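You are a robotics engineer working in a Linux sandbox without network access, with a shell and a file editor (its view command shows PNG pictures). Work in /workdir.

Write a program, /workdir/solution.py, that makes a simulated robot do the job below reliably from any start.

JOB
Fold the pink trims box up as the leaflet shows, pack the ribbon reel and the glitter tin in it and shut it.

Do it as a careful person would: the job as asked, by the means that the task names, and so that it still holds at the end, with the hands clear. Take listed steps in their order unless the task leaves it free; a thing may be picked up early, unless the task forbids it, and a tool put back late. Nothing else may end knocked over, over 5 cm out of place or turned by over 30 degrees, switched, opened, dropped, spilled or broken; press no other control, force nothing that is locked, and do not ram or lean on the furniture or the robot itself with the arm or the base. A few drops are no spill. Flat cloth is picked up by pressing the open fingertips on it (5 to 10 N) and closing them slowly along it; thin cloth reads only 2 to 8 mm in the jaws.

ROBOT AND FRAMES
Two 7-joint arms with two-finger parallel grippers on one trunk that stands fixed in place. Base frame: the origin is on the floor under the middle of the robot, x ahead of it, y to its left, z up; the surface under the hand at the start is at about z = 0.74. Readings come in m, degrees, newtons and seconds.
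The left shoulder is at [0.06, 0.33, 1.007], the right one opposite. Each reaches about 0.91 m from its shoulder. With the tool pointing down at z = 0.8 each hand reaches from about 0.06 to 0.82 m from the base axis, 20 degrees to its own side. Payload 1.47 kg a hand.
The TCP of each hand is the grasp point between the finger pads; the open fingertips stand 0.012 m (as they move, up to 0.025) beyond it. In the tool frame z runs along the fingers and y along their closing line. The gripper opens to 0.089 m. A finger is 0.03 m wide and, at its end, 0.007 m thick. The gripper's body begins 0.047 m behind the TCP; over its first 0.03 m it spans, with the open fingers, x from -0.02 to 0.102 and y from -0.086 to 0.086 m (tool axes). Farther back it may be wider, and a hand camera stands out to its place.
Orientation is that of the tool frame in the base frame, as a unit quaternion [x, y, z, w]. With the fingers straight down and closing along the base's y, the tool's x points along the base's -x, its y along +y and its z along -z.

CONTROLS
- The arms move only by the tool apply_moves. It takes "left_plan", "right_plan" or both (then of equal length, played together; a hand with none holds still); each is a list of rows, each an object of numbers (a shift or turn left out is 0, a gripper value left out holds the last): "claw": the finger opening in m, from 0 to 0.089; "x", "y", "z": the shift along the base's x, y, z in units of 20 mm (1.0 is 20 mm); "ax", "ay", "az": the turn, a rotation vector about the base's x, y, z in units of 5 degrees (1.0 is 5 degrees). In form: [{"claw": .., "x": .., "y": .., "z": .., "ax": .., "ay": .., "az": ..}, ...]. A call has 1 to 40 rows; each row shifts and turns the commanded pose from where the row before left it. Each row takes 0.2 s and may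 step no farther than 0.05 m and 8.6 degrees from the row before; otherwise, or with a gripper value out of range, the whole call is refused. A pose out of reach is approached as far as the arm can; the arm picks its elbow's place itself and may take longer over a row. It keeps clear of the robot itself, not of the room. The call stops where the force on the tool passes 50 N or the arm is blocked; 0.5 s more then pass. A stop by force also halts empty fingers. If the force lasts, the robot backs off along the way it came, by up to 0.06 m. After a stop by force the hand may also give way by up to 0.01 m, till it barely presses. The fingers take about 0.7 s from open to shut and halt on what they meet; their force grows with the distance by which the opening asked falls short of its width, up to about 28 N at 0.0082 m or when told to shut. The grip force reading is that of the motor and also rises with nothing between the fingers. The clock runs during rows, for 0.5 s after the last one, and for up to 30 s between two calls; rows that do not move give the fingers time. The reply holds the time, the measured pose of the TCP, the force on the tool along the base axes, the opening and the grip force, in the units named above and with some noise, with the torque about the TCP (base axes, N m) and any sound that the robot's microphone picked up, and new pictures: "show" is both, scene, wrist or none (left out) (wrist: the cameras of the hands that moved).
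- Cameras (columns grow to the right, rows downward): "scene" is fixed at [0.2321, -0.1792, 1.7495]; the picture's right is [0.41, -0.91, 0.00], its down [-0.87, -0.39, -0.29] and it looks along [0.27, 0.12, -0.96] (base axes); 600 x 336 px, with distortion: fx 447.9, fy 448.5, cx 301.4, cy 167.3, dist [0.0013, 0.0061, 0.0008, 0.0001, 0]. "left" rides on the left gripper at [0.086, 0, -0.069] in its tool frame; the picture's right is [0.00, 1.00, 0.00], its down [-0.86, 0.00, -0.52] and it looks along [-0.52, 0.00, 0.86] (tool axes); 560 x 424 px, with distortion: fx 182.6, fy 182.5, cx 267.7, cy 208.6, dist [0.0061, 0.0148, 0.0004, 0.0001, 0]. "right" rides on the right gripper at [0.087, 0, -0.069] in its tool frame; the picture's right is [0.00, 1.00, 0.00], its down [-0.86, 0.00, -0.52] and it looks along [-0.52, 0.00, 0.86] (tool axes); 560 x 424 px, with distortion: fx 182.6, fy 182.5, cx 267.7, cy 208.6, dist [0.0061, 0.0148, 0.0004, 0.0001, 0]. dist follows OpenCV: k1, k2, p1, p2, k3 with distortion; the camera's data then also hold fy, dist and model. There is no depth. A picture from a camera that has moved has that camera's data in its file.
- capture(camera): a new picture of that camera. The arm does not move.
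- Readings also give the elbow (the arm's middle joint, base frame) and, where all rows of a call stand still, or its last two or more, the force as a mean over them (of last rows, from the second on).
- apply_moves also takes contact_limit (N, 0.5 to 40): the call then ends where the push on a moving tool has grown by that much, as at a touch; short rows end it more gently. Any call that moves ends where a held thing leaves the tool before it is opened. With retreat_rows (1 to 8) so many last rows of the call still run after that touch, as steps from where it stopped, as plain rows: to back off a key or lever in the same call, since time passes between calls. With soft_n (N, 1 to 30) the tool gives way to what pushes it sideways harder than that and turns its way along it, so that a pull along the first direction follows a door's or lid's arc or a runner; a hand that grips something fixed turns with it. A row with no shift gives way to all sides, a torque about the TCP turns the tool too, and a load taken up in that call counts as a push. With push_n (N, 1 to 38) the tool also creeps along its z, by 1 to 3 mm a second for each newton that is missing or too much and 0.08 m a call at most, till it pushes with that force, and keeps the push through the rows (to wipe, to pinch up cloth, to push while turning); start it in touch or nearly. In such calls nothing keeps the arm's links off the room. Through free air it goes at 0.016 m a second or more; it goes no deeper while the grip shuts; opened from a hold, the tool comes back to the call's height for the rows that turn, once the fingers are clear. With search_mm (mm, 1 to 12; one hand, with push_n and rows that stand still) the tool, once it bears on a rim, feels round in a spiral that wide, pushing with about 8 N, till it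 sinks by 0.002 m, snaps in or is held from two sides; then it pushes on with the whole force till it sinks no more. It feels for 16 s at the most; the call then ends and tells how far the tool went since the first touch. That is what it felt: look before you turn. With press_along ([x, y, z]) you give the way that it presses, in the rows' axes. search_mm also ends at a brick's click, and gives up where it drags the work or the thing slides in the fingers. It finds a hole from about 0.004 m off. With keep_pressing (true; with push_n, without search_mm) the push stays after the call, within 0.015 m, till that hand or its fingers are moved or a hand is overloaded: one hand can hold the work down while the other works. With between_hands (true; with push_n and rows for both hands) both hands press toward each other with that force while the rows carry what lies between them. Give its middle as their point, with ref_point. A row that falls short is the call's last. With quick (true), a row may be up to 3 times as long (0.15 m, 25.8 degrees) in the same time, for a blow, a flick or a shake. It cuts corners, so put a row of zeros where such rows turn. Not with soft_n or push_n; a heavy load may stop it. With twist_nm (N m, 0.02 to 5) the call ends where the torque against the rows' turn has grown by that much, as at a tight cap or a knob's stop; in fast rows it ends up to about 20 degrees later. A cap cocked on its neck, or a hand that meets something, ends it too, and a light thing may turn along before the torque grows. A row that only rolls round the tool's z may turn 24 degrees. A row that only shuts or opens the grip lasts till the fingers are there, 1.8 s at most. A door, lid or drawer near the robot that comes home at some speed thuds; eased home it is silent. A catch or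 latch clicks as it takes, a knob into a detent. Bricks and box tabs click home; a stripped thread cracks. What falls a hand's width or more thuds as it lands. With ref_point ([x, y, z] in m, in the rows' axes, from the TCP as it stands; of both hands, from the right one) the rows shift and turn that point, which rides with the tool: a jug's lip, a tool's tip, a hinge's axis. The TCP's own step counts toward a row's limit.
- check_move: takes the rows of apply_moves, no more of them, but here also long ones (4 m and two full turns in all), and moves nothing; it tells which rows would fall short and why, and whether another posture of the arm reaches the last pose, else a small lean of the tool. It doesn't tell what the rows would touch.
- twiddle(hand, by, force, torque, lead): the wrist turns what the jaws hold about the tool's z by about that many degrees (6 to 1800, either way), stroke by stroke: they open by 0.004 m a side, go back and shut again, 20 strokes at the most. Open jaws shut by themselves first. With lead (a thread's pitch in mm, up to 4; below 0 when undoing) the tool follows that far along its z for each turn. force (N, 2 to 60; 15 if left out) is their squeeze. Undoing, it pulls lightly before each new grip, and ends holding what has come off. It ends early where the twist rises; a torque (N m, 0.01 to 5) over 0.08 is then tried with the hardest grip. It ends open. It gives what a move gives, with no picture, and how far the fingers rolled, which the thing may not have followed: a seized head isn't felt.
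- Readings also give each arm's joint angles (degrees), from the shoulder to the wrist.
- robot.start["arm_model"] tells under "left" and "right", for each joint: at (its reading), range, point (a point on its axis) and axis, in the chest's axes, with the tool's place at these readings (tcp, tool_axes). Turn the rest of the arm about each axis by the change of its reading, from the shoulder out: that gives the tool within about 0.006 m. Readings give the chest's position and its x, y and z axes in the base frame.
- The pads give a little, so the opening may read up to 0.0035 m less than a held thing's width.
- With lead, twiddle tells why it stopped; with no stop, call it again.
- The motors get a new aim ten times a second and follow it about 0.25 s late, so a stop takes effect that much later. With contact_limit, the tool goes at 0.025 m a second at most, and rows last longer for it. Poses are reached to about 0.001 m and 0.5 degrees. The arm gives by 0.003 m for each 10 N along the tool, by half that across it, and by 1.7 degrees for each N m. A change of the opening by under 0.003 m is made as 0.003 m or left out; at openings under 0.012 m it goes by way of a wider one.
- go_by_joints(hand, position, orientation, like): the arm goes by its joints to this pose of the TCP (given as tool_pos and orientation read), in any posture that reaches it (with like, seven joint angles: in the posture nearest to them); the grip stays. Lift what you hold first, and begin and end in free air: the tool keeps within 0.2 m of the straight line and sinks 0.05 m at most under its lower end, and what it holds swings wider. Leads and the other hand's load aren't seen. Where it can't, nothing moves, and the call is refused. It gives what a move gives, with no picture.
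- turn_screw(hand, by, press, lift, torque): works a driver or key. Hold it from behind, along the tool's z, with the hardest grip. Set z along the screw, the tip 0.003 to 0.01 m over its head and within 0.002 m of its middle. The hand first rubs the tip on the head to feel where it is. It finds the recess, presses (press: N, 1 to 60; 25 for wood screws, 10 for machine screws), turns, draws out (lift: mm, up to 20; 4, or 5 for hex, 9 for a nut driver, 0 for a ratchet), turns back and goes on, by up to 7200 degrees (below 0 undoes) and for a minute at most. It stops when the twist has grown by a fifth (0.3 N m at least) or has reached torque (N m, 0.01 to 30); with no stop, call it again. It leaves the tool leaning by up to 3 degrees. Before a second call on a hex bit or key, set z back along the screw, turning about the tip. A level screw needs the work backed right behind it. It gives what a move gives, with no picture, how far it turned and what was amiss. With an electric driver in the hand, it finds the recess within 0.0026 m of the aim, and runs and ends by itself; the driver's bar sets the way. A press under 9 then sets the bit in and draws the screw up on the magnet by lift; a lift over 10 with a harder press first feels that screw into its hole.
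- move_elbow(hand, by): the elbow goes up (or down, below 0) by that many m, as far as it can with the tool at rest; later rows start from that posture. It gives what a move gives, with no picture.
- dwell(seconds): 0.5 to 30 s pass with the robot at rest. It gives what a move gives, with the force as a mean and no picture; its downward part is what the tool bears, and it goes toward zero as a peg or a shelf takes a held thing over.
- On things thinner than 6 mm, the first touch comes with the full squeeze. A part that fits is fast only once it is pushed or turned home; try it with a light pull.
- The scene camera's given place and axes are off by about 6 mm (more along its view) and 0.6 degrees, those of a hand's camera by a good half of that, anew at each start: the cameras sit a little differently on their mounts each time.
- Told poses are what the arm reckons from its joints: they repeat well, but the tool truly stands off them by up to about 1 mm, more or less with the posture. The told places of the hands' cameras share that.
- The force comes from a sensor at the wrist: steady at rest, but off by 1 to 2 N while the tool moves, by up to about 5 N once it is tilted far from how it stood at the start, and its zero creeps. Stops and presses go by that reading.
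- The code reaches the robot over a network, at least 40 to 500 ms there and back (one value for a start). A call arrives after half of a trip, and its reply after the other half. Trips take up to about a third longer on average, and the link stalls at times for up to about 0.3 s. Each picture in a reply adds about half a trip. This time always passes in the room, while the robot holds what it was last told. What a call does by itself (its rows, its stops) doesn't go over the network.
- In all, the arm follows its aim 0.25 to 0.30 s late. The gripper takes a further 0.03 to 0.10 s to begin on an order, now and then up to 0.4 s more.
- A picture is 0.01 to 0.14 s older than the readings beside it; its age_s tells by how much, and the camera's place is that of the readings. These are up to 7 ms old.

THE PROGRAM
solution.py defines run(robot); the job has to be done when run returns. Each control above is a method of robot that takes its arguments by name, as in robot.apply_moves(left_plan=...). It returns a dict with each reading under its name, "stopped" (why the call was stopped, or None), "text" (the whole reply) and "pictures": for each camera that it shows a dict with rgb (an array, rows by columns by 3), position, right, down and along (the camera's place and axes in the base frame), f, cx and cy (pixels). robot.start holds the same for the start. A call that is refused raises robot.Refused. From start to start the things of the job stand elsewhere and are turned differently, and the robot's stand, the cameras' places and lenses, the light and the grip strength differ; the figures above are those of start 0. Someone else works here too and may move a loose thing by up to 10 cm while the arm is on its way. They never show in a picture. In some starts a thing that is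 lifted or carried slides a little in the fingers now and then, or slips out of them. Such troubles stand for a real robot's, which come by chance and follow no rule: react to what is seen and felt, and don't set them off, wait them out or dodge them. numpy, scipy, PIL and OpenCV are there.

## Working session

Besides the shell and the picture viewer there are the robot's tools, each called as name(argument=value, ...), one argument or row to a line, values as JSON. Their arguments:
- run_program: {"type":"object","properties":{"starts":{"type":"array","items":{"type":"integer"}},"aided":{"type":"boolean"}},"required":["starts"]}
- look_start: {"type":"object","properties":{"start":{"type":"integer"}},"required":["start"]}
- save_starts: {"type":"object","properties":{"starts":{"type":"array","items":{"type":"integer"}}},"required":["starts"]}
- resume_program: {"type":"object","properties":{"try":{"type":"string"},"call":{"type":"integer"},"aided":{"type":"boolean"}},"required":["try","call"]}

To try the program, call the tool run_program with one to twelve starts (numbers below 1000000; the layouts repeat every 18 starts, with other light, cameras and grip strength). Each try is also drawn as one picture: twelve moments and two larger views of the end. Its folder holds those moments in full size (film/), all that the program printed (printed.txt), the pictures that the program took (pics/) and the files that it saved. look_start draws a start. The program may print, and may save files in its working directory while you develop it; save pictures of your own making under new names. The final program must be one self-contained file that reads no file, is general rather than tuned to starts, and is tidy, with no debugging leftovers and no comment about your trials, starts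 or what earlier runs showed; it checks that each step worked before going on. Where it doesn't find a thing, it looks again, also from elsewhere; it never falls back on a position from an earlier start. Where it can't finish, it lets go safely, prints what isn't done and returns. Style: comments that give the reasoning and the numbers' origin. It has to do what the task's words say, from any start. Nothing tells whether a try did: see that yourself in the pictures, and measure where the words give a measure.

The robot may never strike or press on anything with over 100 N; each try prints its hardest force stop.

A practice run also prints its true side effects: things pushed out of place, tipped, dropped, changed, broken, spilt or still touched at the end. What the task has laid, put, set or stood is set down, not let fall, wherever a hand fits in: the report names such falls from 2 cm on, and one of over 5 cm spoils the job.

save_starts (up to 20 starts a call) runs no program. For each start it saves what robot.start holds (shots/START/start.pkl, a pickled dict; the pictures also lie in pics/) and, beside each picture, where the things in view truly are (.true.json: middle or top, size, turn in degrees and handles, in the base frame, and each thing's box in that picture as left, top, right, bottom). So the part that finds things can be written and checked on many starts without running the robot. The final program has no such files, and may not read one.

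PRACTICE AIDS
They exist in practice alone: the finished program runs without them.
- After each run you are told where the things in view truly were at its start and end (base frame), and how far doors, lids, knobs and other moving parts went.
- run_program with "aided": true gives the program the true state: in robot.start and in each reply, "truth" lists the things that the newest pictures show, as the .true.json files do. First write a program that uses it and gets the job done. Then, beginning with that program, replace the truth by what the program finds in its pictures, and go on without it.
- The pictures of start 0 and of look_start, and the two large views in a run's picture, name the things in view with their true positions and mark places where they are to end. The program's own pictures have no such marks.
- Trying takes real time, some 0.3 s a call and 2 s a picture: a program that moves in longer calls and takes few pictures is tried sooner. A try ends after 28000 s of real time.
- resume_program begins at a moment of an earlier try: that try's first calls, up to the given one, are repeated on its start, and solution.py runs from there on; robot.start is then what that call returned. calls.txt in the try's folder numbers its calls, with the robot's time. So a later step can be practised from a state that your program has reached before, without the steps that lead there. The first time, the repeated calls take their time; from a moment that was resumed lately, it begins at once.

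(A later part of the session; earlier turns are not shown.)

run_program(
  starts=[223,224,225,226,227,228,231,232,233,221],
  aided=true,
)

```text
start 223: the program ran to its end; ended at 1071 s after 526 calls; force stops 0; side effects: none; picture: runs/069_start223/film.png
truly, at the start (base frame, m): pink trims box middle [0.526, -0.184, 0.741], turned -178.0 degrees; ribbon reel middle [0.478, 0.13, 0.755], turned 138.0 degrees; pink trims box inside top [0.526, -0.186, 0.743], turned -178.0 degrees; glitter tin middle [0.418, 0.063, 0.754], turned 138.0 degrees; pink trims box right side middle [0.408, -0.188, 0.741], turned to -0.0 degrees (shut 90.0, open 0.0); pink trims box right back ear middle [0.412, -0.286, 0.741], turned to 0.0 degrees (shut 90.0, open 0.0); pink trims box back wall middle [0.53, -0.282, 0.741], turned to -0.0 degrees (shut 90.0, open 0.0); pink trims box right front ear middle [0.405, -0.091, 0.741], turned to -0.0 degrees (shut 90.0, open 0.0); ribbon board middle [0.448, 0.096, 0.743], turned 138.0 degrees; pink trims box right lid wing middle [0.426, -0.382, 0.741], turned to 0.0 degrees (shut 90.0, open 0.0); pink trims box front wall middle [0.523, -0.086, 0.741], turned to -0.0 degrees (shut 90.0, open 0.0); pink trims box lid middle [0.533, -0.375, 0.741], turned to 0.0 degrees (shut 90.0, open 0.0); pink trims box wall top middle [0.522, -0.056, 0.741], turned to -0.0 degrees (shut 90.0, open 0.0); pink trims box inner wall middle [0.521, -0.027, 0.741], turned to -0.0 degrees (shut 90.0, open 0.0); pink trims box left side middle [0.644, -0.18, 0.741], turned to -0.0 degrees (shut 90.0, open 0.0); pink trims box left back ear middle [0.648, -0.277, 0.741], turned to 0.0 degrees (shut 90.0, open 0.0)
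truly, at the end (base frame, m): pink trims box middle [0.465, -0.085, 0.741], turned -161.0 degrees; ribbon reel middle [0.379, 0.01, 0.752], turned -95.0 degrees; pink trims box inside top [0.466, -0.086, 0.743], turned -161.0 degrees; glitter tin middle [0.431, -0.099, 0.751], turned 137.0 degrees; ribbon board middle [0.448, 0.096, 0.743], turned 138.0 degrees; pink trims box right lid wing middle [0.449, -0.296, 0.761], turned to 98.2 degrees (shut 90.0, open 0.0); pink trims box wall top middle [0.443, -0.02, 0.795], turned to 82.9 degrees (shut 90.0, open 0.0); pink trims box lid flap middle [0.551, -0.333, 0.763], turned to 76.1 degrees (shut 90.0, open 0.0); pink trims box front wall middle [0.442, -0.017, 0.768], turned to 89.5 degrees (shut 90.0, open 0.0)
truly, parts that move: pink trims box right side turns from 90 (shut) to 0 (open) degrees: -0 at the start, -0 to 129.6 on the way, 89.3 at the end; pink trims box right back ear turns from 90 (shut) to 0 (open) degrees: 0 at the start, 0 to 160.8 on the way, 93.1 at the end; pink trims box back wall turns from 90 (shut) to 0 (open) degrees: -0 at the start, -0.7 to 0.1 on the way, 0 at the end; pink trims box right front ear turns from 90 (shut) to 0 (open) degrees: -0 at the start, -0 to 137.2 on the way, 89.6 at the end; pink trims box right lid wing turns from 90 (shut) to 0 (open) degrees: 0 at the start, 0 to 172 on the way, 98.2 at the end; pink trims box front wall turns from 90 (shut) to 0 (open) degrees: -0 at the start, -0 to 90.1 on the way, 89.5 at the end; pink trims box lid turns from 90 (shut) to 0 (open) degrees: 0 at the start, -0.1 to 0.2 on the way, -0 at the end; pink trims box wall top turns from 90 (shut) to 0 (open) degrees: -0 at the start, -0 to 97.5 on the way, 82.9 at the end
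While trying to roll the inner wall over: the inner wall did not come home.
While trying to fold up the right lid wing: the box is not where it was.
While trying to pack the ribbon reel: the held thing left the tool.
While trying to pack the glitter tin: the box is not where it was.
While trying to pack the glitter tin: the glitter tin is not where it was.
While trying to pack the glitter tin: the glitter tin is not where it was.
While trying to pack the glitter tin: the glitter tin is not where it was.
While trying to pack the glitter tin: the glitter tin is not where it was.
Stopped: 6 attempts to pack the glitter tin failed. Not done: pack the glitter tin; shut the lid.

start 224: the program ran to its end; ended at 884 s after 433 calls; force stops 0; side effects: tb ribbon was dropped, not set down; ribbon reel was let fall 5 cm into its place; picture: runs/069_start224/film.png
truly, at the start (base frame, m): pink trims box middle [0.345, -0.152, 0.741], turned 174.0 degrees; ribbon reel middle [0.324, 0.138, 0.755], turned 4.0 degrees; pink trims box inside top [0.345, -0.153, 0.743], turned 174.0 degrees; glitter tin middle [0.319, 0.228, 0.754], turned 4.0 degrees; pink trims box left side middle [0.463, -0.164, 0.741], turned to -0.0 degrees (shut 90.0, open 0.0); pink trims box left back ear middle [0.452, -0.261, 0.741], turned to 0.0 degrees (shut 90.0, open 0.0); ribbon board middle [0.322, 0.183, 0.743], turned 4.0 degrees; pink trims box back wall middle [0.334, -0.249, 0.741], turned to -0.0 degrees (shut 90.0, open 0.0); pink trims box left front ear middle [0.473, -0.067, 0.741], turned to -0.0 degrees (shut 90.0, open 0.0); pink trims box inner wall middle [0.362, 0.005, 0.741], turned to -0.0 degrees (shut 90.0, open 0.0); pink trims box front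 wall middle [0.356, -0.054, 0.741], turned to -0.0 degrees (shut 90.0, open 0.0); pink trims box left lid wing middle [0.43, -0.356, 0.741], turned to 0.0 degrees (shut 90.0, open 0.0); pink trims box wall top middle [0.359, -0.024, 0.741], turned to -0.0 degrees (shut 90.0, open 0.0); pink trims box lid middle [0.324, -0.342, 0.741], turned to 0.0 degrees (shut 90.0, open 0.0); pink trims box right side middle [0.228, -0.139, 0.741], turned to -0.0 degrees (shut 90.0, open 0.0); trims box leaflet middle [0.724, -0.166, 0.873], turned -101.0 degrees
truly, at the end (base frame, m): pink trims box middle [0.42, 0.018, 0.741], turned -159.0 degrees; ribbon reel middle [0.435, 0.011, 0.752], turned 109.0 degrees; pink trims box inside top [0.421, 0.016, 0.743], turned -159.0 degrees; glitter tin middle [0.385, 0.007, 0.751], turned 4.0 degrees; ribbon board middle [0.322, 0.183, 0.743], turned 4.0 degrees; pink trims box wall top middle [0.396, 0.082, 0.795], turned to 82.6 degrees (shut 90.0, open 0.0); pink trims box front wall middle [0.395, 0.085, 0.768], turned to 89.5 degrees (shut 90.0, open 0.0); pink trims box inner wall middle [0.397, 0.078, 0.769], turned to 96.5 degrees (shut 90.0, open 0.0); pink trims box left side middle [0.506, 0.05, 0.768], turned to 90.4 degrees (shut 90.0, open 0.0); pink trims box right side middle [0.334, -0.015, 0.768], turned to 89.6 degrees (shut 90.0, open 0.0)
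truly, parts that move: pink trims box left side turns from 90 (shut) to 0 (open) degrees: -0 at the start, -0 to 130 on the way, 90.4 at the end; pink trims box left back ear turns from 90 (shut) to 0 (open) degrees: 0 at the start, 0 to 161.4 on the way, 92 at the end; pink trims box back wall turns from 90 (shut) to 0 (open) degrees: -0 at the start, -0.3 to 0.1 on the way, 0 at the end; pink trims box left front ear turns from 90 (shut) to 0 (open) degrees: -0 at the start, -0 to 136.1 on the way, 89.6 at the end; pink trims box inner wall turns from 90 (shut) to 0 (open) degrees: -0 at the start, -0 to 109.3 on the way, 96.5 at the end; pink trims box front wall turns from 90 (shut) to 0 (open) degrees: -0 at the start, -0 to 90 on the way, 89.5 at the end; pink trims box left lid wing turns from 90 (shut) to 0 (open) degrees: 0 at the start, 0 to 172 on the way, 98.4 at the end; pink trims box wall top turns from 90 (shut) to 0 (open) degrees: -0 at the start, -0 to 96.3 on the way, 82.6 at the end
While trying to fold up a side: the box is not where it was.
While trying to raise the front wall: the box is not where it was.
While trying to pack the ribbon reel: the box is not where it was.
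While trying to pack the ribbon reel: the box is not where it was.
Stopped: the glitter tin is nowhere to be seen. Not done: pack the glitter tin; shut the lid.

start 225: the program ran to its end; ended at 1388 s after 614 calls; force stops 0; side effects: none; picture: runs/069_start225/film.png
truly, at the start (base frame, m): pink trims box middle [0.664, -0.196, 0.741], turned 168.0 degrees; ribbon reel middle [0.541, 0.086, 0.755], turned 130.0 degrees; pink trims box inside top [0.663, -0.198, 0.743], turned 168.0 degrees; glitter tin middle [0.472, 0.028, 0.754], turned 130.0 degrees; ribbon board middle [0.507, 0.057, 0.743], turned 130.0 degrees; pink trims box right back ear middle [0.528, -0.267, 0.741], turned to 0.0 degrees (shut 90.0, open 0.0); pink trims box right front ear middle [0.569, -0.076, 0.741], turned to -0.0 degrees (shut 90.0, open 0.0); pink trims box right side middle [0.548, -0.171, 0.741], turned to -0.0 degrees (shut 90.0, open 0.0); pink trims box right lid wing middle [0.518, -0.364, 0.741], turned to 0.0 degrees (shut 90.0, open 0.0); pink trims box inner wall middle [0.697, -0.042, 0.741], turned to -0.0 degrees (shut 90.0, open 0.0); pink trims box back wall middle [0.643, -0.292, 0.741], turned to -0.0 degrees (shut 90.0, open 0.0); pink trims box wall top middle [0.691, -0.071, 0.741], turned to -0.0 degrees (shut 90.0, open 0.0); pink trims box lid middle [0.624, -0.383, 0.741], turned to 0.0 degrees (shut 90.0, open 0.0); pink trims box front wall middle [0.685, -0.1, 0.741], turned to -0.0 degrees (shut 90.0, open 0.0)
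truly, at the end (base frame, m): pink trims box middle [0.521, -0.2, 0.741], turned -180.0 degrees; ribbon reel middle [0.484, -0.202, 0.752], turned 133.0 degrees; pink trims box inside top [0.521, -0.202, 0.743], turned -180.0 degrees; glitter tin middle [0.557, -0.199, 0.751], turned -145.0 degrees; pink trims box right back ear middle [0.459, -0.268, 0.768], turned to 91.1 degrees (shut 90.0, open 0.0); ribbon board middle [0.509, 0.058, 0.743], turned 130.0 degrees
truly, parts that move: pink trims box right back ear turns from 90 (shut) to 0 (open) degrees: 0 at the start, 0 to 161.1 on the way, 91.1 at the end; pink trims box right front ear turns from 90 (shut) to 0 (open) degrees: -0 at the start, -0 to 139.5 on the way, 89.6 at the end; pink trims box right side turns from 90 (shut) to 0 (open) degrees: -0 at the start, -0 to 130.6 on the way, 89.8 at the end; pink trims box right lid wing turns from 90 (shut) to 0 (open) degrees: 0 at the start, 0 to 172 on the way, 98.6 at the end; pink trims box inner wall turns from 90 (shut) to 0 (open) degrees: -0 at the start, -0 to 108.9 on the way, 97.2 at the end; pink trims box back wall turns from 90 (shut) to 0 (open) degrees: -0 at the start, -0.3 to 90.6 on the way, 87.9 at the end; pink trims box wall top turns from 90 (shut) to 0 (open) degrees: -0 at the start, -0.1 to 96.9 on the way, 82 at the end; pink trims box lid turns from 90 (shut) to 0 (open) degrees: 0 at the start, -0.2 to 94.1 on the way, 94.1 at the end
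While trying to fold in the right front ear: the box is not where it was.
While trying to fold up the lid flap: the box is not where it was.
While trying to pack the ribbon reel: the fingers met something on their way down.
While trying to pack the glitter tin: the held thing left the tool.
While looking at the box: the left arm found no way: it found no way there; nothing moved.
While looking at the box: the left arm found no way: it found no way there; nothing moved.
While looking at the box: the left arm found no way: it found no way there; nothing moved.
While looking at the box: the left arm found no way: it found no way there; nothing moved.
While looking at the box: the left arm found no way: it found no way there; nothing moved.
While looking at the box: the left arm found no way: it found no way there; nothing moved.
Stopped: the box does not look as it should. Not done: shut the lid.

start 226: the program ran to its end; ended at 645 s after 307 calls; force stops 0; side effects: none; picture: runs/069_start226/film.png
truly, at the start (base frame, m): pink trims box middle [0.507, -0.191, 0.741], turned -161.0 degrees; ribbon reel middle [0.436, 0.077, 0.755], turned -39.0 degrees; pink trims box inside top [0.508, -0.193, 0.743], turned -161.0 degrees; glitter tin middle [0.493, 0.147, 0.754], turned -39.0 degrees; ribbon board middle [0.465, 0.112, 0.743], turned -39.0 degrees; pink trims box inner wall middle [0.455, -0.042, 0.741], turned to -0.0 degrees (shut 90.0, open 0.0); pink trims box right back ear middle [0.427, -0.322, 0.741], turned to 0.0 degrees (shut 90.0, open 0.0); pink trims box wall top middle [0.465, -0.07, 0.741], turned to -0.0 degrees (shut 90.0, open 0.0); pink trims box right lid wing middle [0.469, -0.41, 0.741], turned to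 0.0 degrees (shut 90.0, open 0.0); pink trims box left front ear middle [0.587, -0.06, 0.741], turned to -0.0 degrees (shut 90.0, open 0.0); pink trims box back wall middle [0.539, -0.284, 0.741], turned to -0.0 degrees (shut 90.0, open 0.0); pink trims box right side middle [0.395, -0.23, 0.741], turned to -0.0 degrees (shut 90.0, open 0.0); pink trims box front wall middle [0.475, -0.098, 0.741], turned to -0.0 degrees (shut 90.0, open 0.0); pink trims box lid middle [0.569, -0.372, 0.741], turned to 0.0 degrees (shut 90.0, open 0.0); pink trims box lid flap middle [0.598, -0.456, 0.741], turned to 0.0 degrees (shut 90.0, open 0.0); pink trims box right front ear middle [0.364, -0.138, 0.741], turned to -0.0 degrees (shut 90.0, open 0.0)
truly, at the end (base frame, m): pink trims box middle [0.487, -0.089, 0.75], turned 170.0 degrees; ribbon reel middle [0.436, 0.077, 0.755], turned -40.0 degrees; pink trims box inside top [0.487, -0.09, 0.751], turned 170.0 degrees; glitter tin middle [0.493, 0.147, 0.754], turned -39.0 degrees; pink trims box lid flap middle [0.438, -0.36, 0.777], turned to 1.3 degrees (shut 90.0, open 0.0); ribbon board middle [0.465, 0.112, 0.743], turned -39.0 degrees; pink trims box right lid wing middle [0.348, -0.259, 0.762], turned to 0.6 degrees (shut 90.0, open 0.0); pink trims box inner wall middle [0.51, 0.04, 0.793], turned to 64.6 degrees (shut 90.0, open 0.0); pink trims box lid middle [0.454, -0.275, 0.762], turned to -0.6 degrees (shut 90.0, open 0.0); pink trims box right front ear middle [0.431, -0.008, 0.791], turned to 79.5 degrees (shut 90.0, open 0.0); pink trims box wall top middle [0.51, 0.036, 0.765], turned to 19.6 degrees (shut 90.0, open 0.0)
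truly, parts that move: pink trims box inner wall turns from 90 (shut) to 0 (open) degrees: -0 at the start, -0 to 129 on the way, 64.6 at the end; pink trims box right back ear turns from 90 (shut) to 0 (open) degrees: 0 at the start, 0 to 160.6 on the way, 90.7 at the end; pink trims box wall top turns from 90 (shut) to 0 (open) degrees: -0 at the start, -5 to 93.4 on the way, 19.6 at the end; pink trims box right lid wing turns from 90 (shut) to 0 (open) degrees: 0 at the start, 0 to 0.6 on the way, 0.6 at the end; pink trims box left front ear turns from 90 (shut) to 0 (open) degrees: -0 at the start, -0 to 135 on the way, 62.8 at the end; pink trims box back wall turns from 90 (shut) to 0 (open) degrees: -0 at the start, -0.9 to 54.1 on the way, 17 at the end; pink trims box right side turns from 90 (shut) to 0 (open) degrees: -0 at the start, -0 to 129.2 on the way, 76.2 at the end; pink trims box front wall turns from 90 (shut) to 0 (open) degrees: -0 at the start, -2.3 to 83.1 on the way, -1.6 at the end
While trying to roll the inner wall over: the inner wall did not come home.
While trying to roll the inner wall over: the inner wall did not come home.
While looking at the box: the left arm was stopped: stopped (left hand): the held thing left the tool; the commanded pose is now the measured one.
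Stopped: the box does not look as it should. Not done: roll the inner wall over; press the tabs into their slots; fold up the right lid wing; fold up the left lid wing; fold up the lid flap; pack the ribbon reel; pack the glitter tin; shut the lid.

start 227: the program ran to its end; ended at 1062 s after 485 calls; force stops 0; side effects: tb ribbon was dropped, not set down; ribbon reel was let fall 5 cm into its place; picture: runs/069_start227/film.png
truly, at the start (base frame, m): pink trims box middle [0.605, -0.119, 0.741], turned -169.0 degrees; ribbon reel middle [0.497, 0.221, 0.755], turned -174.0 degrees; pink trims box inside top [0.605, -0.12, 0.743], turned -169.0 degrees; glitter tin middle [0.506, 0.131, 0.754], turned -174.0 degrees; pink trims box right side middle [0.489, -0.142, 0.741], turned to -0.0 degrees (shut 90.0, open 0.0); ribbon board middle [0.501, 0.176, 0.743], turned -174.0 degrees; pink trims box right back ear middle [0.509, -0.238, 0.741], turned to 0.0 degrees (shut 90.0, open 0.0); pink trims box right front ear middle [0.47, -0.046, 0.741], turned to -0.0 degrees (shut 90.0, open 0.0); pink trims box inner wall middle [0.574, 0.036, 0.741], turned to 0.0 degrees (shut 90.0, open 0.0); pink trims box wall top middle [0.58, 0.007, 0.741], turned to -0.0 degrees (shut 90.0, open 0.0); pink trims box right lid wing middle [0.538, -0.33, 0.741], turned to 0.0 degrees (shut 90.0, open 0.0); pink trims box back wall middle [0.624, -0.215, 0.741], turned to -0.0 degrees (shut 90.0, open 0.0); pink trims box front wall middle [0.586, -0.022, 0.741], turned to -0.0 degrees (shut 90.0, open 0.0); pink trims box lid middle [0.643, -0.306, 0.741], turned to 0.0 degrees (shut 90.0, open 0.0); pink trims box left front ear middle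 [0.701, 0.0, 0.741], turned to -0.0 degrees (shut 90.0, open 0.0); pink trims box left side middle [0.721, -0.095, 0.741], turned to -0.0 degrees (shut 90.0, open 0.0)
truly, at the end (base frame, m): pink trims box middle [0.56, -0.048, 0.741], turned 160.0 degrees; ribbon reel middle [0.511, -0.027, 0.752], turned 139.0 degrees; pink trims box inside top [0.559, -0.049, 0.743], turned 160.0 degrees; glitter tin middle [0.525, -0.036, 0.769], turned -174.0 degrees; ribbon board middle [0.501, 0.176, 0.743], turned -174.0 degrees; pink trims box lid flap middle [0.469, -0.294, 0.763], turned to 77.1 degrees (shut 90.0, open 0.0)
truly, parts that move: pink trims box right side turns from 90 (shut) to 0 (open) degrees: -0 at the start, -0 to 128.6 on the way, 89.3 at the end; pink trims box right back ear turns from 90 (shut) to 0 (open) degrees: 0 at the start, 0 to 163.2 on the way, 93.6 at the end; pink trims box right front ear turns from 90 (shut) to 0 (open) degrees: -0 at the start, -0 to 135.8 on the way, 89.6 at the end; pink trims box inner wall turns from 90 (shut) to 0 (open) degrees: 0 at the start, 0 to 108.5 on the way, 97.4 at the end; pink trims box wall top turns from 90 (shut) to 0 (open) degrees: -0 at the start, -0 to 97.1 on the way, 81.7 at the end; pink trims box right lid wing turns from 90 (shut) to 0 (open) degrees: 0 at the start, 0 to 172 on the way, 98.6 at the end; pink trims box back wall turns from 90 (shut) to 0 (open) degrees: -0 at the start, -0.3 to 0.1 on the way, 0 at the end; pink trims box front wall turns from 90 (shut) to 0 (open) degrees: -0 at the start, -0 to 89.9 on the way, 89.5 at the end
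While trying to fold in the left back ear: the box is not where it was.
While trying to raise the front wall: the box is not where it was.
While trying to pack the ribbon reel: the held thing left the tool.
While trying to pack the glitter tin: the glitter tin is not where it was.
While trying to pack the glitter tin: no posture of the arms reaches there.
Stopped: the glitter tin is nowhere to be seen. Not done: pack the glitter tin; shut the lid.

start 228: the program ran to its end; ended at 1322 s after 540 calls; force stops 0; side effects: none; picture: runs/069_start228/film.png
truly, at the start (base frame, m): pink trims box middle [0.426, -0.142, 0.741], turned 175.0 degrees; ribbon reel middle [0.437, 0.113, 0.755], turned -11.0 degrees; pink trims box inside top [0.426, -0.144, 0.743], turned 175.0 degrees; glitter tin middle [0.454, 0.202, 0.754], turned -11.0 degrees; pink trims box back wall middle [0.418, -0.24, 0.741], turned to -0.0 degrees (shut 90.0, open 0.0); ribbon board middle [0.445, 0.158, 0.743], turned -11.0 degrees; pink trims box right back ear middle [0.3, -0.23, 0.741], turned to 0.0 degrees (shut 90.0, open 0.0); pink trims box right side middle [0.308, -0.133, 0.741], turned to -0.0 degrees (shut 90.0, open 0.0); pink trims box left back ear middle [0.536, -0.249, 0.741], turned to 0.0 degrees (shut 90.0, open 0.0); pink trims box left side middle [0.544, -0.152, 0.741], turned to -0.0 degrees (shut 90.0, open 0.0); pink trims box lid middle [0.41, -0.333, 0.741], turned to 0.0 degrees (shut 90.0, open 0.0); pink trims box front wall middle [0.434, -0.044, 0.741], turned to -0.0 degrees (shut 90.0, open 0.0); pink trims box wall top middle [0.437, -0.015, 0.741], turned to -0.0 degrees (shut 90.0, open 0.0); pink trims box right lid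 wing middle [0.303, -0.327, 0.741], turned to 0.0 degrees (shut 90.0, open 0.0); pink trims box left lid wing middle [0.516, -0.345, 0.741], turned to 0.0 degrees (shut 90.0, open 0.0); pink trims box right front ear middle [0.317, -0.035, 0.741], turned to -0.0 degrees (shut 90.0, open 0.0)
truly, at the end (base frame, m): pink trims box middle [0.431, -0.153, 0.741], turned 178.0 degrees; ribbon reel middle [0.394, -0.15, 0.752], turned -11.0 degrees; pink trims box inside top [0.431, -0.155, 0.743], turned 178.0 degrees; glitter tin middle [0.47, -0.154, 0.751], turned -13.0 degrees; ribbon board middle [0.446, 0.158, 0.743], turned -11.0 degrees; pink trims box right back ear middle [0.366, -0.217, 0.768], turned to 93.0 degrees (shut 90.0, open 0.0); pink trims box back wall middle [0.428, -0.226, 0.768], turned to 88.0 degrees (shut 90.0, open 0.0)
truly, parts that move: pink trims box back wall turns from 90 (shut) to 0 (open) degrees: -0 at the start, -0.4 to 90.6 on the way, 88 at the end; pink trims box right back ear turns from 90 (shut) to 0 (open) degrees: 0 at the start, 0 to 159.6 on the way, 93 at the end; pink trims box right side turns from 90 (shut) to 0 (open) degrees: -0 at the start, -0 to 129.1 on the way, 89.8 at the end; pink trims box left back ear turns from 90 (shut) to 0 (open) degrees: 0 at the start, 0 to 165.1 on the way, 93.1 at the end; pink trims box left side turns from 90 (shut) to 0 (open) degrees: -0 at the start, -0 to 130.7 on the way, 89.9 at the end; pink trims box lid turns from 90 (shut) to 0 (open) degrees: 0 at the start, -0.1 to 93.4 on the way, 93.4 at the end; pink trims box front wall turns from 90 (shut) to 0 (open) degrees: -0 at the start, -0 to 89.9 on the way, 89.5 at the end; pink trims box wall top turns from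 90 (shut) to 0 (open) degrees: -0 at the start, -0 to 96.9 on the way, 81.8 at the end
While trying to fold in the right front ear: the box is not where it was.
While trying to pack the ribbon reel: the fingers did not close on the ribbon reel.
While trying to pack the glitter tin: the held thing left the tool.
While trying to shut the lid: the box is not where it was.
The box is folded, packed and shut.

start 231: the program ran to its end; ended at 913 s after 400 calls; force stops 0; side effects: tb ribbon was dropped, not set down; ribbon reel was let fall 6 cm into its place; picture: runs/069_start231/film.png
truly, at the start (base frame, m): pink trims box middle [0.506, -0.178, 0.741], turned 147.0 degrees; ribbon reel middle [0.537, 0.198, 0.755], turned 134.0 degrees; pink trims box inside top [0.505, -0.18, 0.743], turned 147.0 degrees; glitter tin middle [0.473, 0.135, 0.754], turned 134.0 degrees; pink trims box right side middle [0.407, -0.113, 0.741], turned to -0.0 degrees (shut 90.0, open 0.0); pink trims box right back ear middle [0.354, -0.195, 0.741], turned to 0.0 degrees (shut 90.0, open 0.0); pink trims box back wall middle [0.452, -0.26, 0.741], turned to -0.0 degrees (shut 90.0, open 0.0); ribbon board middle [0.505, 0.167, 0.743], turned 134.0 degrees; pink trims box right front ear middle [0.461, -0.032, 0.741], turned to -0.0 degrees (shut 90.0, open 0.0); pink trims box front wall middle [0.56, -0.096, 0.741], turned to -0.0 degrees (shut 90.0, open 0.0); pink trims box right lid wing middle [0.31, -0.282, 0.741], turned to 0.0 degrees (shut 90.0, open 0.0); pink trims box lid middle [0.401, -0.338, 0.741], turned to 0.0 degrees (shut 90.0, open 0.0); pink trims box wall top middle [0.576, -0.071, 0.741], turned to -0.0 degrees (shut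 90.0, open 0.0); pink trims box left side middle [0.605, -0.243, 0.741], turned to -0.0 degrees (shut 90.0, open 0.0); pink trims box left back ear middle [0.551, -0.324, 0.741], turned to 0.0 degrees (shut 90.0, open 0.0); pink trims box inner wall middle [0.592, -0.046, 0.741], turned to -0.0 degrees (shut 90.0, open 0.0)
truly, at the end (base frame, m): pink trims box middle [0.509, -0.019, 0.741], turned 180.0 degrees; ribbon reel middle [0.49, -0.02, 0.752], turned -136.0 degrees; pink trims box inside top [0.509, -0.02, 0.743], turned 180.0 degrees; glitter tin middle [0.473, -0.021, 0.769], turned 134.0 degrees; ribbon board middle [0.505, 0.167, 0.743], turned 134.0 degrees; pink trims box wall top middle [0.509, 0.05, 0.795], turned to 82.2 degrees (shut 90.0, open 0.0); pink trims box front wall middle [0.509, 0.053, 0.768], turned to 89.5 degrees (shut 90.0, open 0.0); pink trims box inner wall middle [0.509, 0.046, 0.769], turned to 96.9 degrees (shut 90.0, open 0.0); pink trims box right side middle [0.417, -0.018, 0.768], turned to 89.6 degrees (shut 90.0, open 0.0); pink trims box lid flap middle [0.508, -0.281, 0.763], turned to 77.2 degrees (shut 90.0, open 0.0)
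truly, parts that move: pink trims box right side turns from 90 (shut) to 0 (open) degrees: -0 at the start, -0 to 124.4 on the way, 89.6 at the end; pink trims box right back ear turns from 90 (shut) to 0 (open) degrees: 0 at the start, 0 to 160.6 on the way, 91.9 at the end; pink trims box back wall turns from 90 (shut) to 0 (open) degrees: -0 at the start, -0.2 to 0.1 on the way, 0.1 at the end; pink trims box right front ear turns from 90 (shut) to 0 (open) degrees: -0 at the start, -0 to 138.3 on the way, 89.6 at the end; pink trims box front wall turns from 90 (shut) to 0 (open) degrees: -0 at the start, -0 to 89.9 on the way, 89.5 at the end; pink trims box right lid wing turns from 90 (shut) to 0 (open) degrees: 0 at the start, 0 to 172 on the way, 99.1 at the end; pink trims box lid turns from 90 (shut) to 0 (open) degrees: 0 at the start, -0.2 to 0.2 on the way, -0.2 at the end; pink trims box wall top turns from 90 (shut) to 0 (open) degrees: -0 at the start, -0 to 96.9 on the way, 82.2 at the end
While trying to pack the ribbon reel: the held thing left the tool.
Stopped: the glitter tin is nowhere to be seen. Not done: pack the glitter tin; shut the lid.

start 232: the program ran to its end; ended at 1326 s after 530 calls; force stops 0; side effects: tb ribbon was dropped, not set down; ribbon reel was let fall 7 cm into its place; glitter tin was let fall 5 cm into its place; picture: runs/069_start232/film.png
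truly, at the start (base frame, m): pink trims box middle [0.576, -0.258, 0.741], turned -178.0 degrees; ribbon reel middle [0.553, 0.108, 0.755], turned -177.0 degrees; pink trims box inside top [0.576, -0.26, 0.743], turned -178.0 degrees; glitter tin middle [0.558, 0.018, 0.754], turned -177.0 degrees; ribbon board middle [0.556, 0.063, 0.743], turned -177.0 degrees; pink trims box right lid wing middle [0.475, -0.456, 0.741], turned to 0.0 degrees (shut 90.0, open 0.0); pink trims box right back ear middle [0.461, -0.359, 0.741], turned to 0.0 degrees (shut 90.0, open 0.0); pink trims box lid middle [0.582, -0.449, 0.741], turned to 0.0 degrees (shut 90.0, open 0.0); pink trims box back wall middle [0.579, -0.356, 0.741], turned to -0.0 degrees (shut 90.0, open 0.0); pink trims box right side middle [0.458, -0.262, 0.741], turned to -0.0 degrees (shut 90.0, open 0.0); pink trims box lid flap middle [0.584, -0.538, 0.741], turned to 0.0 degrees (shut 90.0, open 0.0); pink trims box inner wall middle [0.571, -0.101, 0.741], turned to -0.0 degrees (shut 90.0, open 0.0); pink trims box wall top middle [0.572, -0.13, 0.741], turned to -0.0 degrees (shut 90.0, open 0.0); pink trims box right front ear middle [0.455, -0.164, 0.741], turned to -0.0 degrees (shut 90.0, open 0.0); pink trims box left lid wing middle [0.689, -0.449, 0.741], turned to 0.0 degrees (shut 90.0, open 0.0); pink trims box left back ear middle [0.697, -0.352, 0.741], turned to 0.0 degrees (shut 90.0, open 0.0)
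truly, at the end (base frame, m): pink trims box middle [0.578, -0.199, 0.741], turned -180.0 degrees
truly, parts that move: pink trims box right lid wing turns from 90 (shut) to 0 (open) degrees: 0 at the start, 0 to 172 on the way, 98.6 at the end; pink trims box right back ear turns from 90 (shut) to 0 (open) degrees: 0 at the start, 0 to 162.5 on the way, 90.9 at the end; pink trims box lid turns from 90 (shut) to 0 (open) degrees: 0 at the start, -0.1 to 87.5 on the way, 87.5 at the end; pink trims box back wall turns from 90 (shut) to 0 (open) degrees: -0 at the start, -0.3 to 90.5 on the way, 87.4 at the end; pink trims box right side turns from 90 (shut) to 0 (open) degrees: -0 at the start, -0 to 126.1 on the way, 89.4 at the end; pink trims box lid flap turns from 90 (shut) to 0 (open) degrees: 0 at the start, 0 to 128 on the way, 91.2 at the end; pink trims box inner wall turns from 90 (shut) to 0 (open) degrees: -0 at the start, -0 to 107.9 on the way, 97.7 at the end; pink trims box wall top turns from 90 (shut) to 0 (open) degrees: -0 at the start, -0 to 96.7 on the way, 81.4 at the end
While trying to fold up the right lid wing: the box is not where it was.
While trying to pack the ribbon reel: the held thing left the tool.
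While trying to pack the glitter tin: the box is not where it was.
The box is folded, packed and shut.

start 233: the program ran to its end; ended at 1133 s after 508 calls; force stops 0; side effects: tb glitter was dropped, not set down; glitter tin was let fall 7 cm into its place; picture: runs/069_start233/film.png
truly, at the start (base frame, m): pink trims box middle [0.339, -0.089, 0.741], turned 174.0 degrees; ribbon reel middle [0.481, 0.186, 0.755], turned 104.0 degrees; pink trims box inside top [0.339, -0.09, 0.743], turned 174.0 degrees; glitter tin middle [0.393, 0.164, 0.754], turned 104.0 degrees; ribbon board middle [0.437, 0.175, 0.743], turned 104.0 degrees; pink trims box left side middle [0.457, -0.101, 0.741], turned to -0.0 degrees (shut 90.0, open 0.0); pink trims box left back ear middle [0.446, -0.198, 0.741], turned to 0.0 degrees (shut 90.0, open 0.0); pink trims box left front ear middle [0.467, -0.004, 0.741], turned to -0.0 degrees (shut 90.0, open 0.0); pink trims box back wall middle [0.329, -0.186, 0.741], turned to -0.0 degrees (shut 90.0, open 0.0); pink trims box front wall middle [0.349, 0.009, 0.741], turned to -0.0 degrees (shut 90.0, open 0.0); pink trims box left lid wing middle [0.425, -0.293, 0.741], turned to 0.0 degrees (shut 90.0, open 0.0); pink trims box wall top middle [0.353, 0.039, 0.741], turned to -0.0 degrees (shut 90.0, open 0.0); trims box leaflet middle [0.72, -0.001, 0.873], turned -75.0 degrees; pink trims box inner wall middle [0.356, 0.068, 0.741], turned to -0.0 degrees (shut 90.0, open 0.0); pink trims box lid middle [0.319, -0.279, 0.741], turned to 0.0 degrees (shut 90.0, open 0.0); pink trims box right side middle [0.222, -0.076, 0.741], turned to -0.0 degrees (shut 90.0, open 0.0)
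truly, at the end (base frame, m): ribbon board middle [0.437, 0.175, 0.743], turned 104.0 degrees; pink trims box wall top middle [0.415, 0.004, 0.795], turned to 81.6 degrees (shut 90.0, open 0.0); pink trims box front wall middle [0.415, 0.007, 0.768], turned to 89.5 degrees (shut 90.0, open 0.0); pink trims box inner wall middle [0.415, 0.0, 0.769], turned to 97.6 degrees (shut 90.0, open 0.0); pink trims box lid flap middle [0.415, -0.004, 0.768], turned to 85.8 degrees (shut 90.0, open 0.0)
truly, parts that move: pink trims box left side turns from 90 (shut) to 0 (open) degrees: -0 at the start, -0 to 130.1 on the way, 89.7 at the end; pink trims box left back ear turns from 90 (shut) to 0 (open) degrees: 0 at the start, 0 to 158.8 on the way, 90.1 at the end; pink trims box left front ear turns from 90 (shut) to 0 (open) degrees: -0 at the start, -0 to 136.6 on the way, 89.6 at the end; pink trims box back wall turns from 90 (shut) to 0 (open) degrees: -0 at the start, -0.5 to 90.5 on the way, 87.8 at the end; pink trims box front wall turns from 90 (shut) to 0 (open) degrees: -0 at the start, -0 to 89.9 on the way, 89.5 at the end; pink trims box left lid wing turns from 90 (shut) to 0 (open) degrees: 0 at the start, 0 to 172 on the way, 98.3 at the end; pink trims box wall top turns from 90 (shut) to 0 (open) degrees: -0 at the start, -0 to 97.1 on the way, 81.6 at the end; pink trims box inner wall turns from 90 (shut) to 0 (open) degrees: -0 at the start, -0 to 108.9 on the way, 97.6 at the end
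While trying to fold up the left side: the box is not where it was.
While trying to fold in the left back ear: the box is not where it was.
While trying to fold up the lid flap: the box is not where it was.
While trying to pack the ribbon reel: the fingers did not close on the ribbon reel.
While trying to pack the glitter tin: the held thing left the tool.
The box is folded, packed and shut.

start 221: the program ran to its end; ended at 1193 s after 518 calls; force stops 0; side effects: glitter tin was let fall 3 cm into its place; picture: runs/069_start221/film.png
truly, at the start (base frame, m): pink trims box middle [0.46, -0.197, 0.741], turned -34.0 degrees; ribbon reel middle [0.433, 0.257, 0.755], turned -150.0 degrees; pink trims box inside top [0.461, -0.196, 0.743], turned -34.0 degrees; glitter tin middle [0.478, 0.179, 0.754], turned -150.0 degrees; ribbon board middle [0.456, 0.218, 0.743], turned -150.0 degrees; pink trims box left side middle [0.362, -0.131, 0.741], turned to -0.0 degrees (shut 90.0, open 0.0); pink trims box back wall middle [0.515, -0.116, 0.741], turned to -0.0 degrees (shut 90.0, open 0.0); pink trims box front wall middle [0.405, -0.278, 0.741], turned to -0.0 degrees (shut 90.0, open 0.0); pink trims box left back ear middle [0.417, -0.05, 0.741], turned to 0.0 degrees (shut 90.0, open 0.0); pink trims box left front ear middle [0.308, -0.212, 0.741], turned to -0.0 degrees (shut 90.0, open 0.0); pink trims box wall top middle [0.388, -0.303, 0.741], turned to -0.0 degrees (shut 90.0, open 0.0); pink trims box right side middle [0.558, -0.263, 0.741], turned to -0.0 degrees (shut 90.0, open 0.0); pink trims box inner wall middle [0.372, -0.328, 0.741], turned to 0.0 degrees (shut 90.0, open 0.0); pink trims box right back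 ear middle [0.613, -0.182, 0.741], turned to 0.0 degrees (shut 90.0, open 0.0); pink trims box lid middle [0.567, -0.039, 0.741], turned to 0.0 degrees (shut 90.0, open 0.0); pink trims box right front ear middle [0.503, -0.344, 0.741], turned to -0.0 degrees (shut 90.0, open 0.0)
truly, at the end (base frame, m): pink trims box middle [0.457, -0.11, 0.741], turned -39.0 degrees; ribbon reel middle [0.486, -0.131, 0.752], turned -152.0 degrees; pink trims box inside top [0.459, -0.108, 0.743], turned -39.0 degrees; glitter tin middle [0.467, -0.048, 0.767], turned 161.0 degrees; ribbon board middle [0.456, 0.218, 0.743], turned -150.0 degrees; pink trims box left lid wing middle [0.515, 0.094, 0.761], turned to 98.7 degrees (shut 90.0, open 0.0)
truly, parts that move: pink trims box left side turns from 90 (shut) to 0 (open) degrees: -0 at the start, -0 to 129.2 on the way, 91 at the end; pink trims box back wall turns from 90 (shut) to 0 (open) degrees: -0 at the start, -0.4 to 0.1 on the way, 0 at the end; pink trims box front wall turns from 90 (shut) to 0 (open) degrees: -0 at the start, -0 to 90 on the way, 89.5 at the end; pink trims box left back ear turns from 90 (shut) to 0 (open) degrees: 0 at the start, 0 to 161.1 on the way, 90.1 at the end; pink trims box left front ear turns from 90 (shut) to 0 (open) degrees: -0 at the start, -0 to 136.9 on the way, 89.6 at the end; pink trims box wall top turns from 90 (shut) to 0 (open) degrees: -0 at the start, -0 to 97 on the way, 81.7 at the end; pink trims box right side turns from 90 (shut) to 0 (open) degrees: -0 at the start, -0 to 129.9 on the way, 88.7 at the end; pink trims box inner wall turns from 90 (shut) to 0 (open) degrees: 0 at the start, 0 to 109.4 on the way, 97.5 at the end
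While trying to fold up the right side: the box is not where it was.
While trying to fold in the right back ear: the box is not where it was.
While trying to fold in the left back ear: the box is not where it was.
While trying to raise the front wall: the box is not where it was.
While trying to fold up the left lid wing: the box is not where it was.
While trying to pack the ribbon reel: the held thing left the tool.
While trying to pack the glitter tin: the box is not where it was.
Stopped: the glitter tin is nowhere to be seen. Not done: pack the glitter tin; shut the lid.
```

```bash
cd /workdir && ls && wc -l src/*.py && cat tmp/build.py && cat tmp/driver.py && cat tmp/faults.py && ls runs | tail -30
```

```text
__pycache__
mont.py
old
ops.py
pics
runs
shots
solution.py
src
src_062
src_066
start0
tmp
vis.py
xl.py
   191 src/a_geom.py
   107 src/b_arm.py
   398 src/b_sight.py
   142 src/c_rig.py
   163 src/d_plan.py
   103 src/devlog.py
   180 src/e_moves.py
   313 src/f_bench.py
   358 src/g_job.py
  1955 total
import re,sys
out=[]
for name in "a_geom b_arm b_sight c_rig d_plan e_moves f_bench g_job".split():
    lines=[]
    for line in open(f'/workdir/src/{name}.py').read().split('\n'):
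        if line.strip()=='#DEV': break
        if re.match(r'from \w+ import \*',line) or line.rstrip().endswith('#DEV') or line.strip()=='FITLOG(locals())': continue
        lines.append(line.replace(', show="wrist"',''))
    out.append('\n'.join(lines).strip('\n'))
text='\n\n\n'.join(out)+'\n'
open(sys.argv[1] if len(sys.argv)>1 else '/workdir/tmp/built.py','w').write(text)
print(text.count('\n'),'lines')
import sys; sys.path.insert(0,'/workdir/src')
from g_job import *
Dev.tries=6
import sys; sys.path.insert(0,'/workdir/src')
from g_job import *
import g_job,f_bench
Dev.tries=6
R=[None]
_run=g_job.run
def run(robot):
    R[0]=np.random.default_rng(int(np.asarray(robot.start['pictures']['scene']['rgb']).sum())); _run(robot)
_step=f_bench.STEP
def STEP(job,what):
    _step(job,what); r=R[0]; Dev.what=what; Dev.fault=None
    if job.attempt==0 and job.box and r.random()<0.22:
        d=heading(r.uniform(0,360))*r.uniform(20,100); d[2]=r.uniform(-15,15)
        job.box=Place(*(np.array(job.box)+d)); SAY('FAULT box',d)
    elif job.attempt==0 and 'pack' in what:
        Dev.fault=r.choice(['moved','drop','drop']); Dev.part=r.uniform(0,1)
f_bench.STEP=STEP
_find=g_job.find_discs
def find_discs(view,floor,allowed):
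    s=_find(view,floor,allowed)
    if Dev.fault=='moved' and sys._getframe(1).f_code.co_name=='pack' and s:
        d=heading(R[0].uniform(0,360))*R[0].uniform(10,50); SAY('FAULT disc',d); Dev.fault=None; return [s[0]+d]
    return s
g_job.find_discs=find_discs
_go=Job.go
def go(self,hand,ways,**o):
    if Dev.fault=='drop' and o.get('holding'):
        Dev.fault=None; a,b=ways; SAY('FAULT drop %.2f'%Dev.part)
        _go(self,hand,[a,a._replace(p=a.p+(b.p-a.p)*Dev.part)],**o); self.rig.shift(hand,0,66); self.rig.shift(hand,0,39)
        raise Miss('the held thing left the tool')
    return _go(self,hand,ways,**o)
Job.go=go
064_start108
064_start109
064_start110
064_start111
064_start117
065_start6
066_start198
066_start199
066_start200
066_start201
066_start202
066_start203
066_start204
066_start206
066_start210
066_start211
066_start212
066_start215
067_start6
068_start6
069_start221
069_start223
069_start224
069_start225
069_start226
069_start227
069_start228
069_start231
069_start232
069_start233
```

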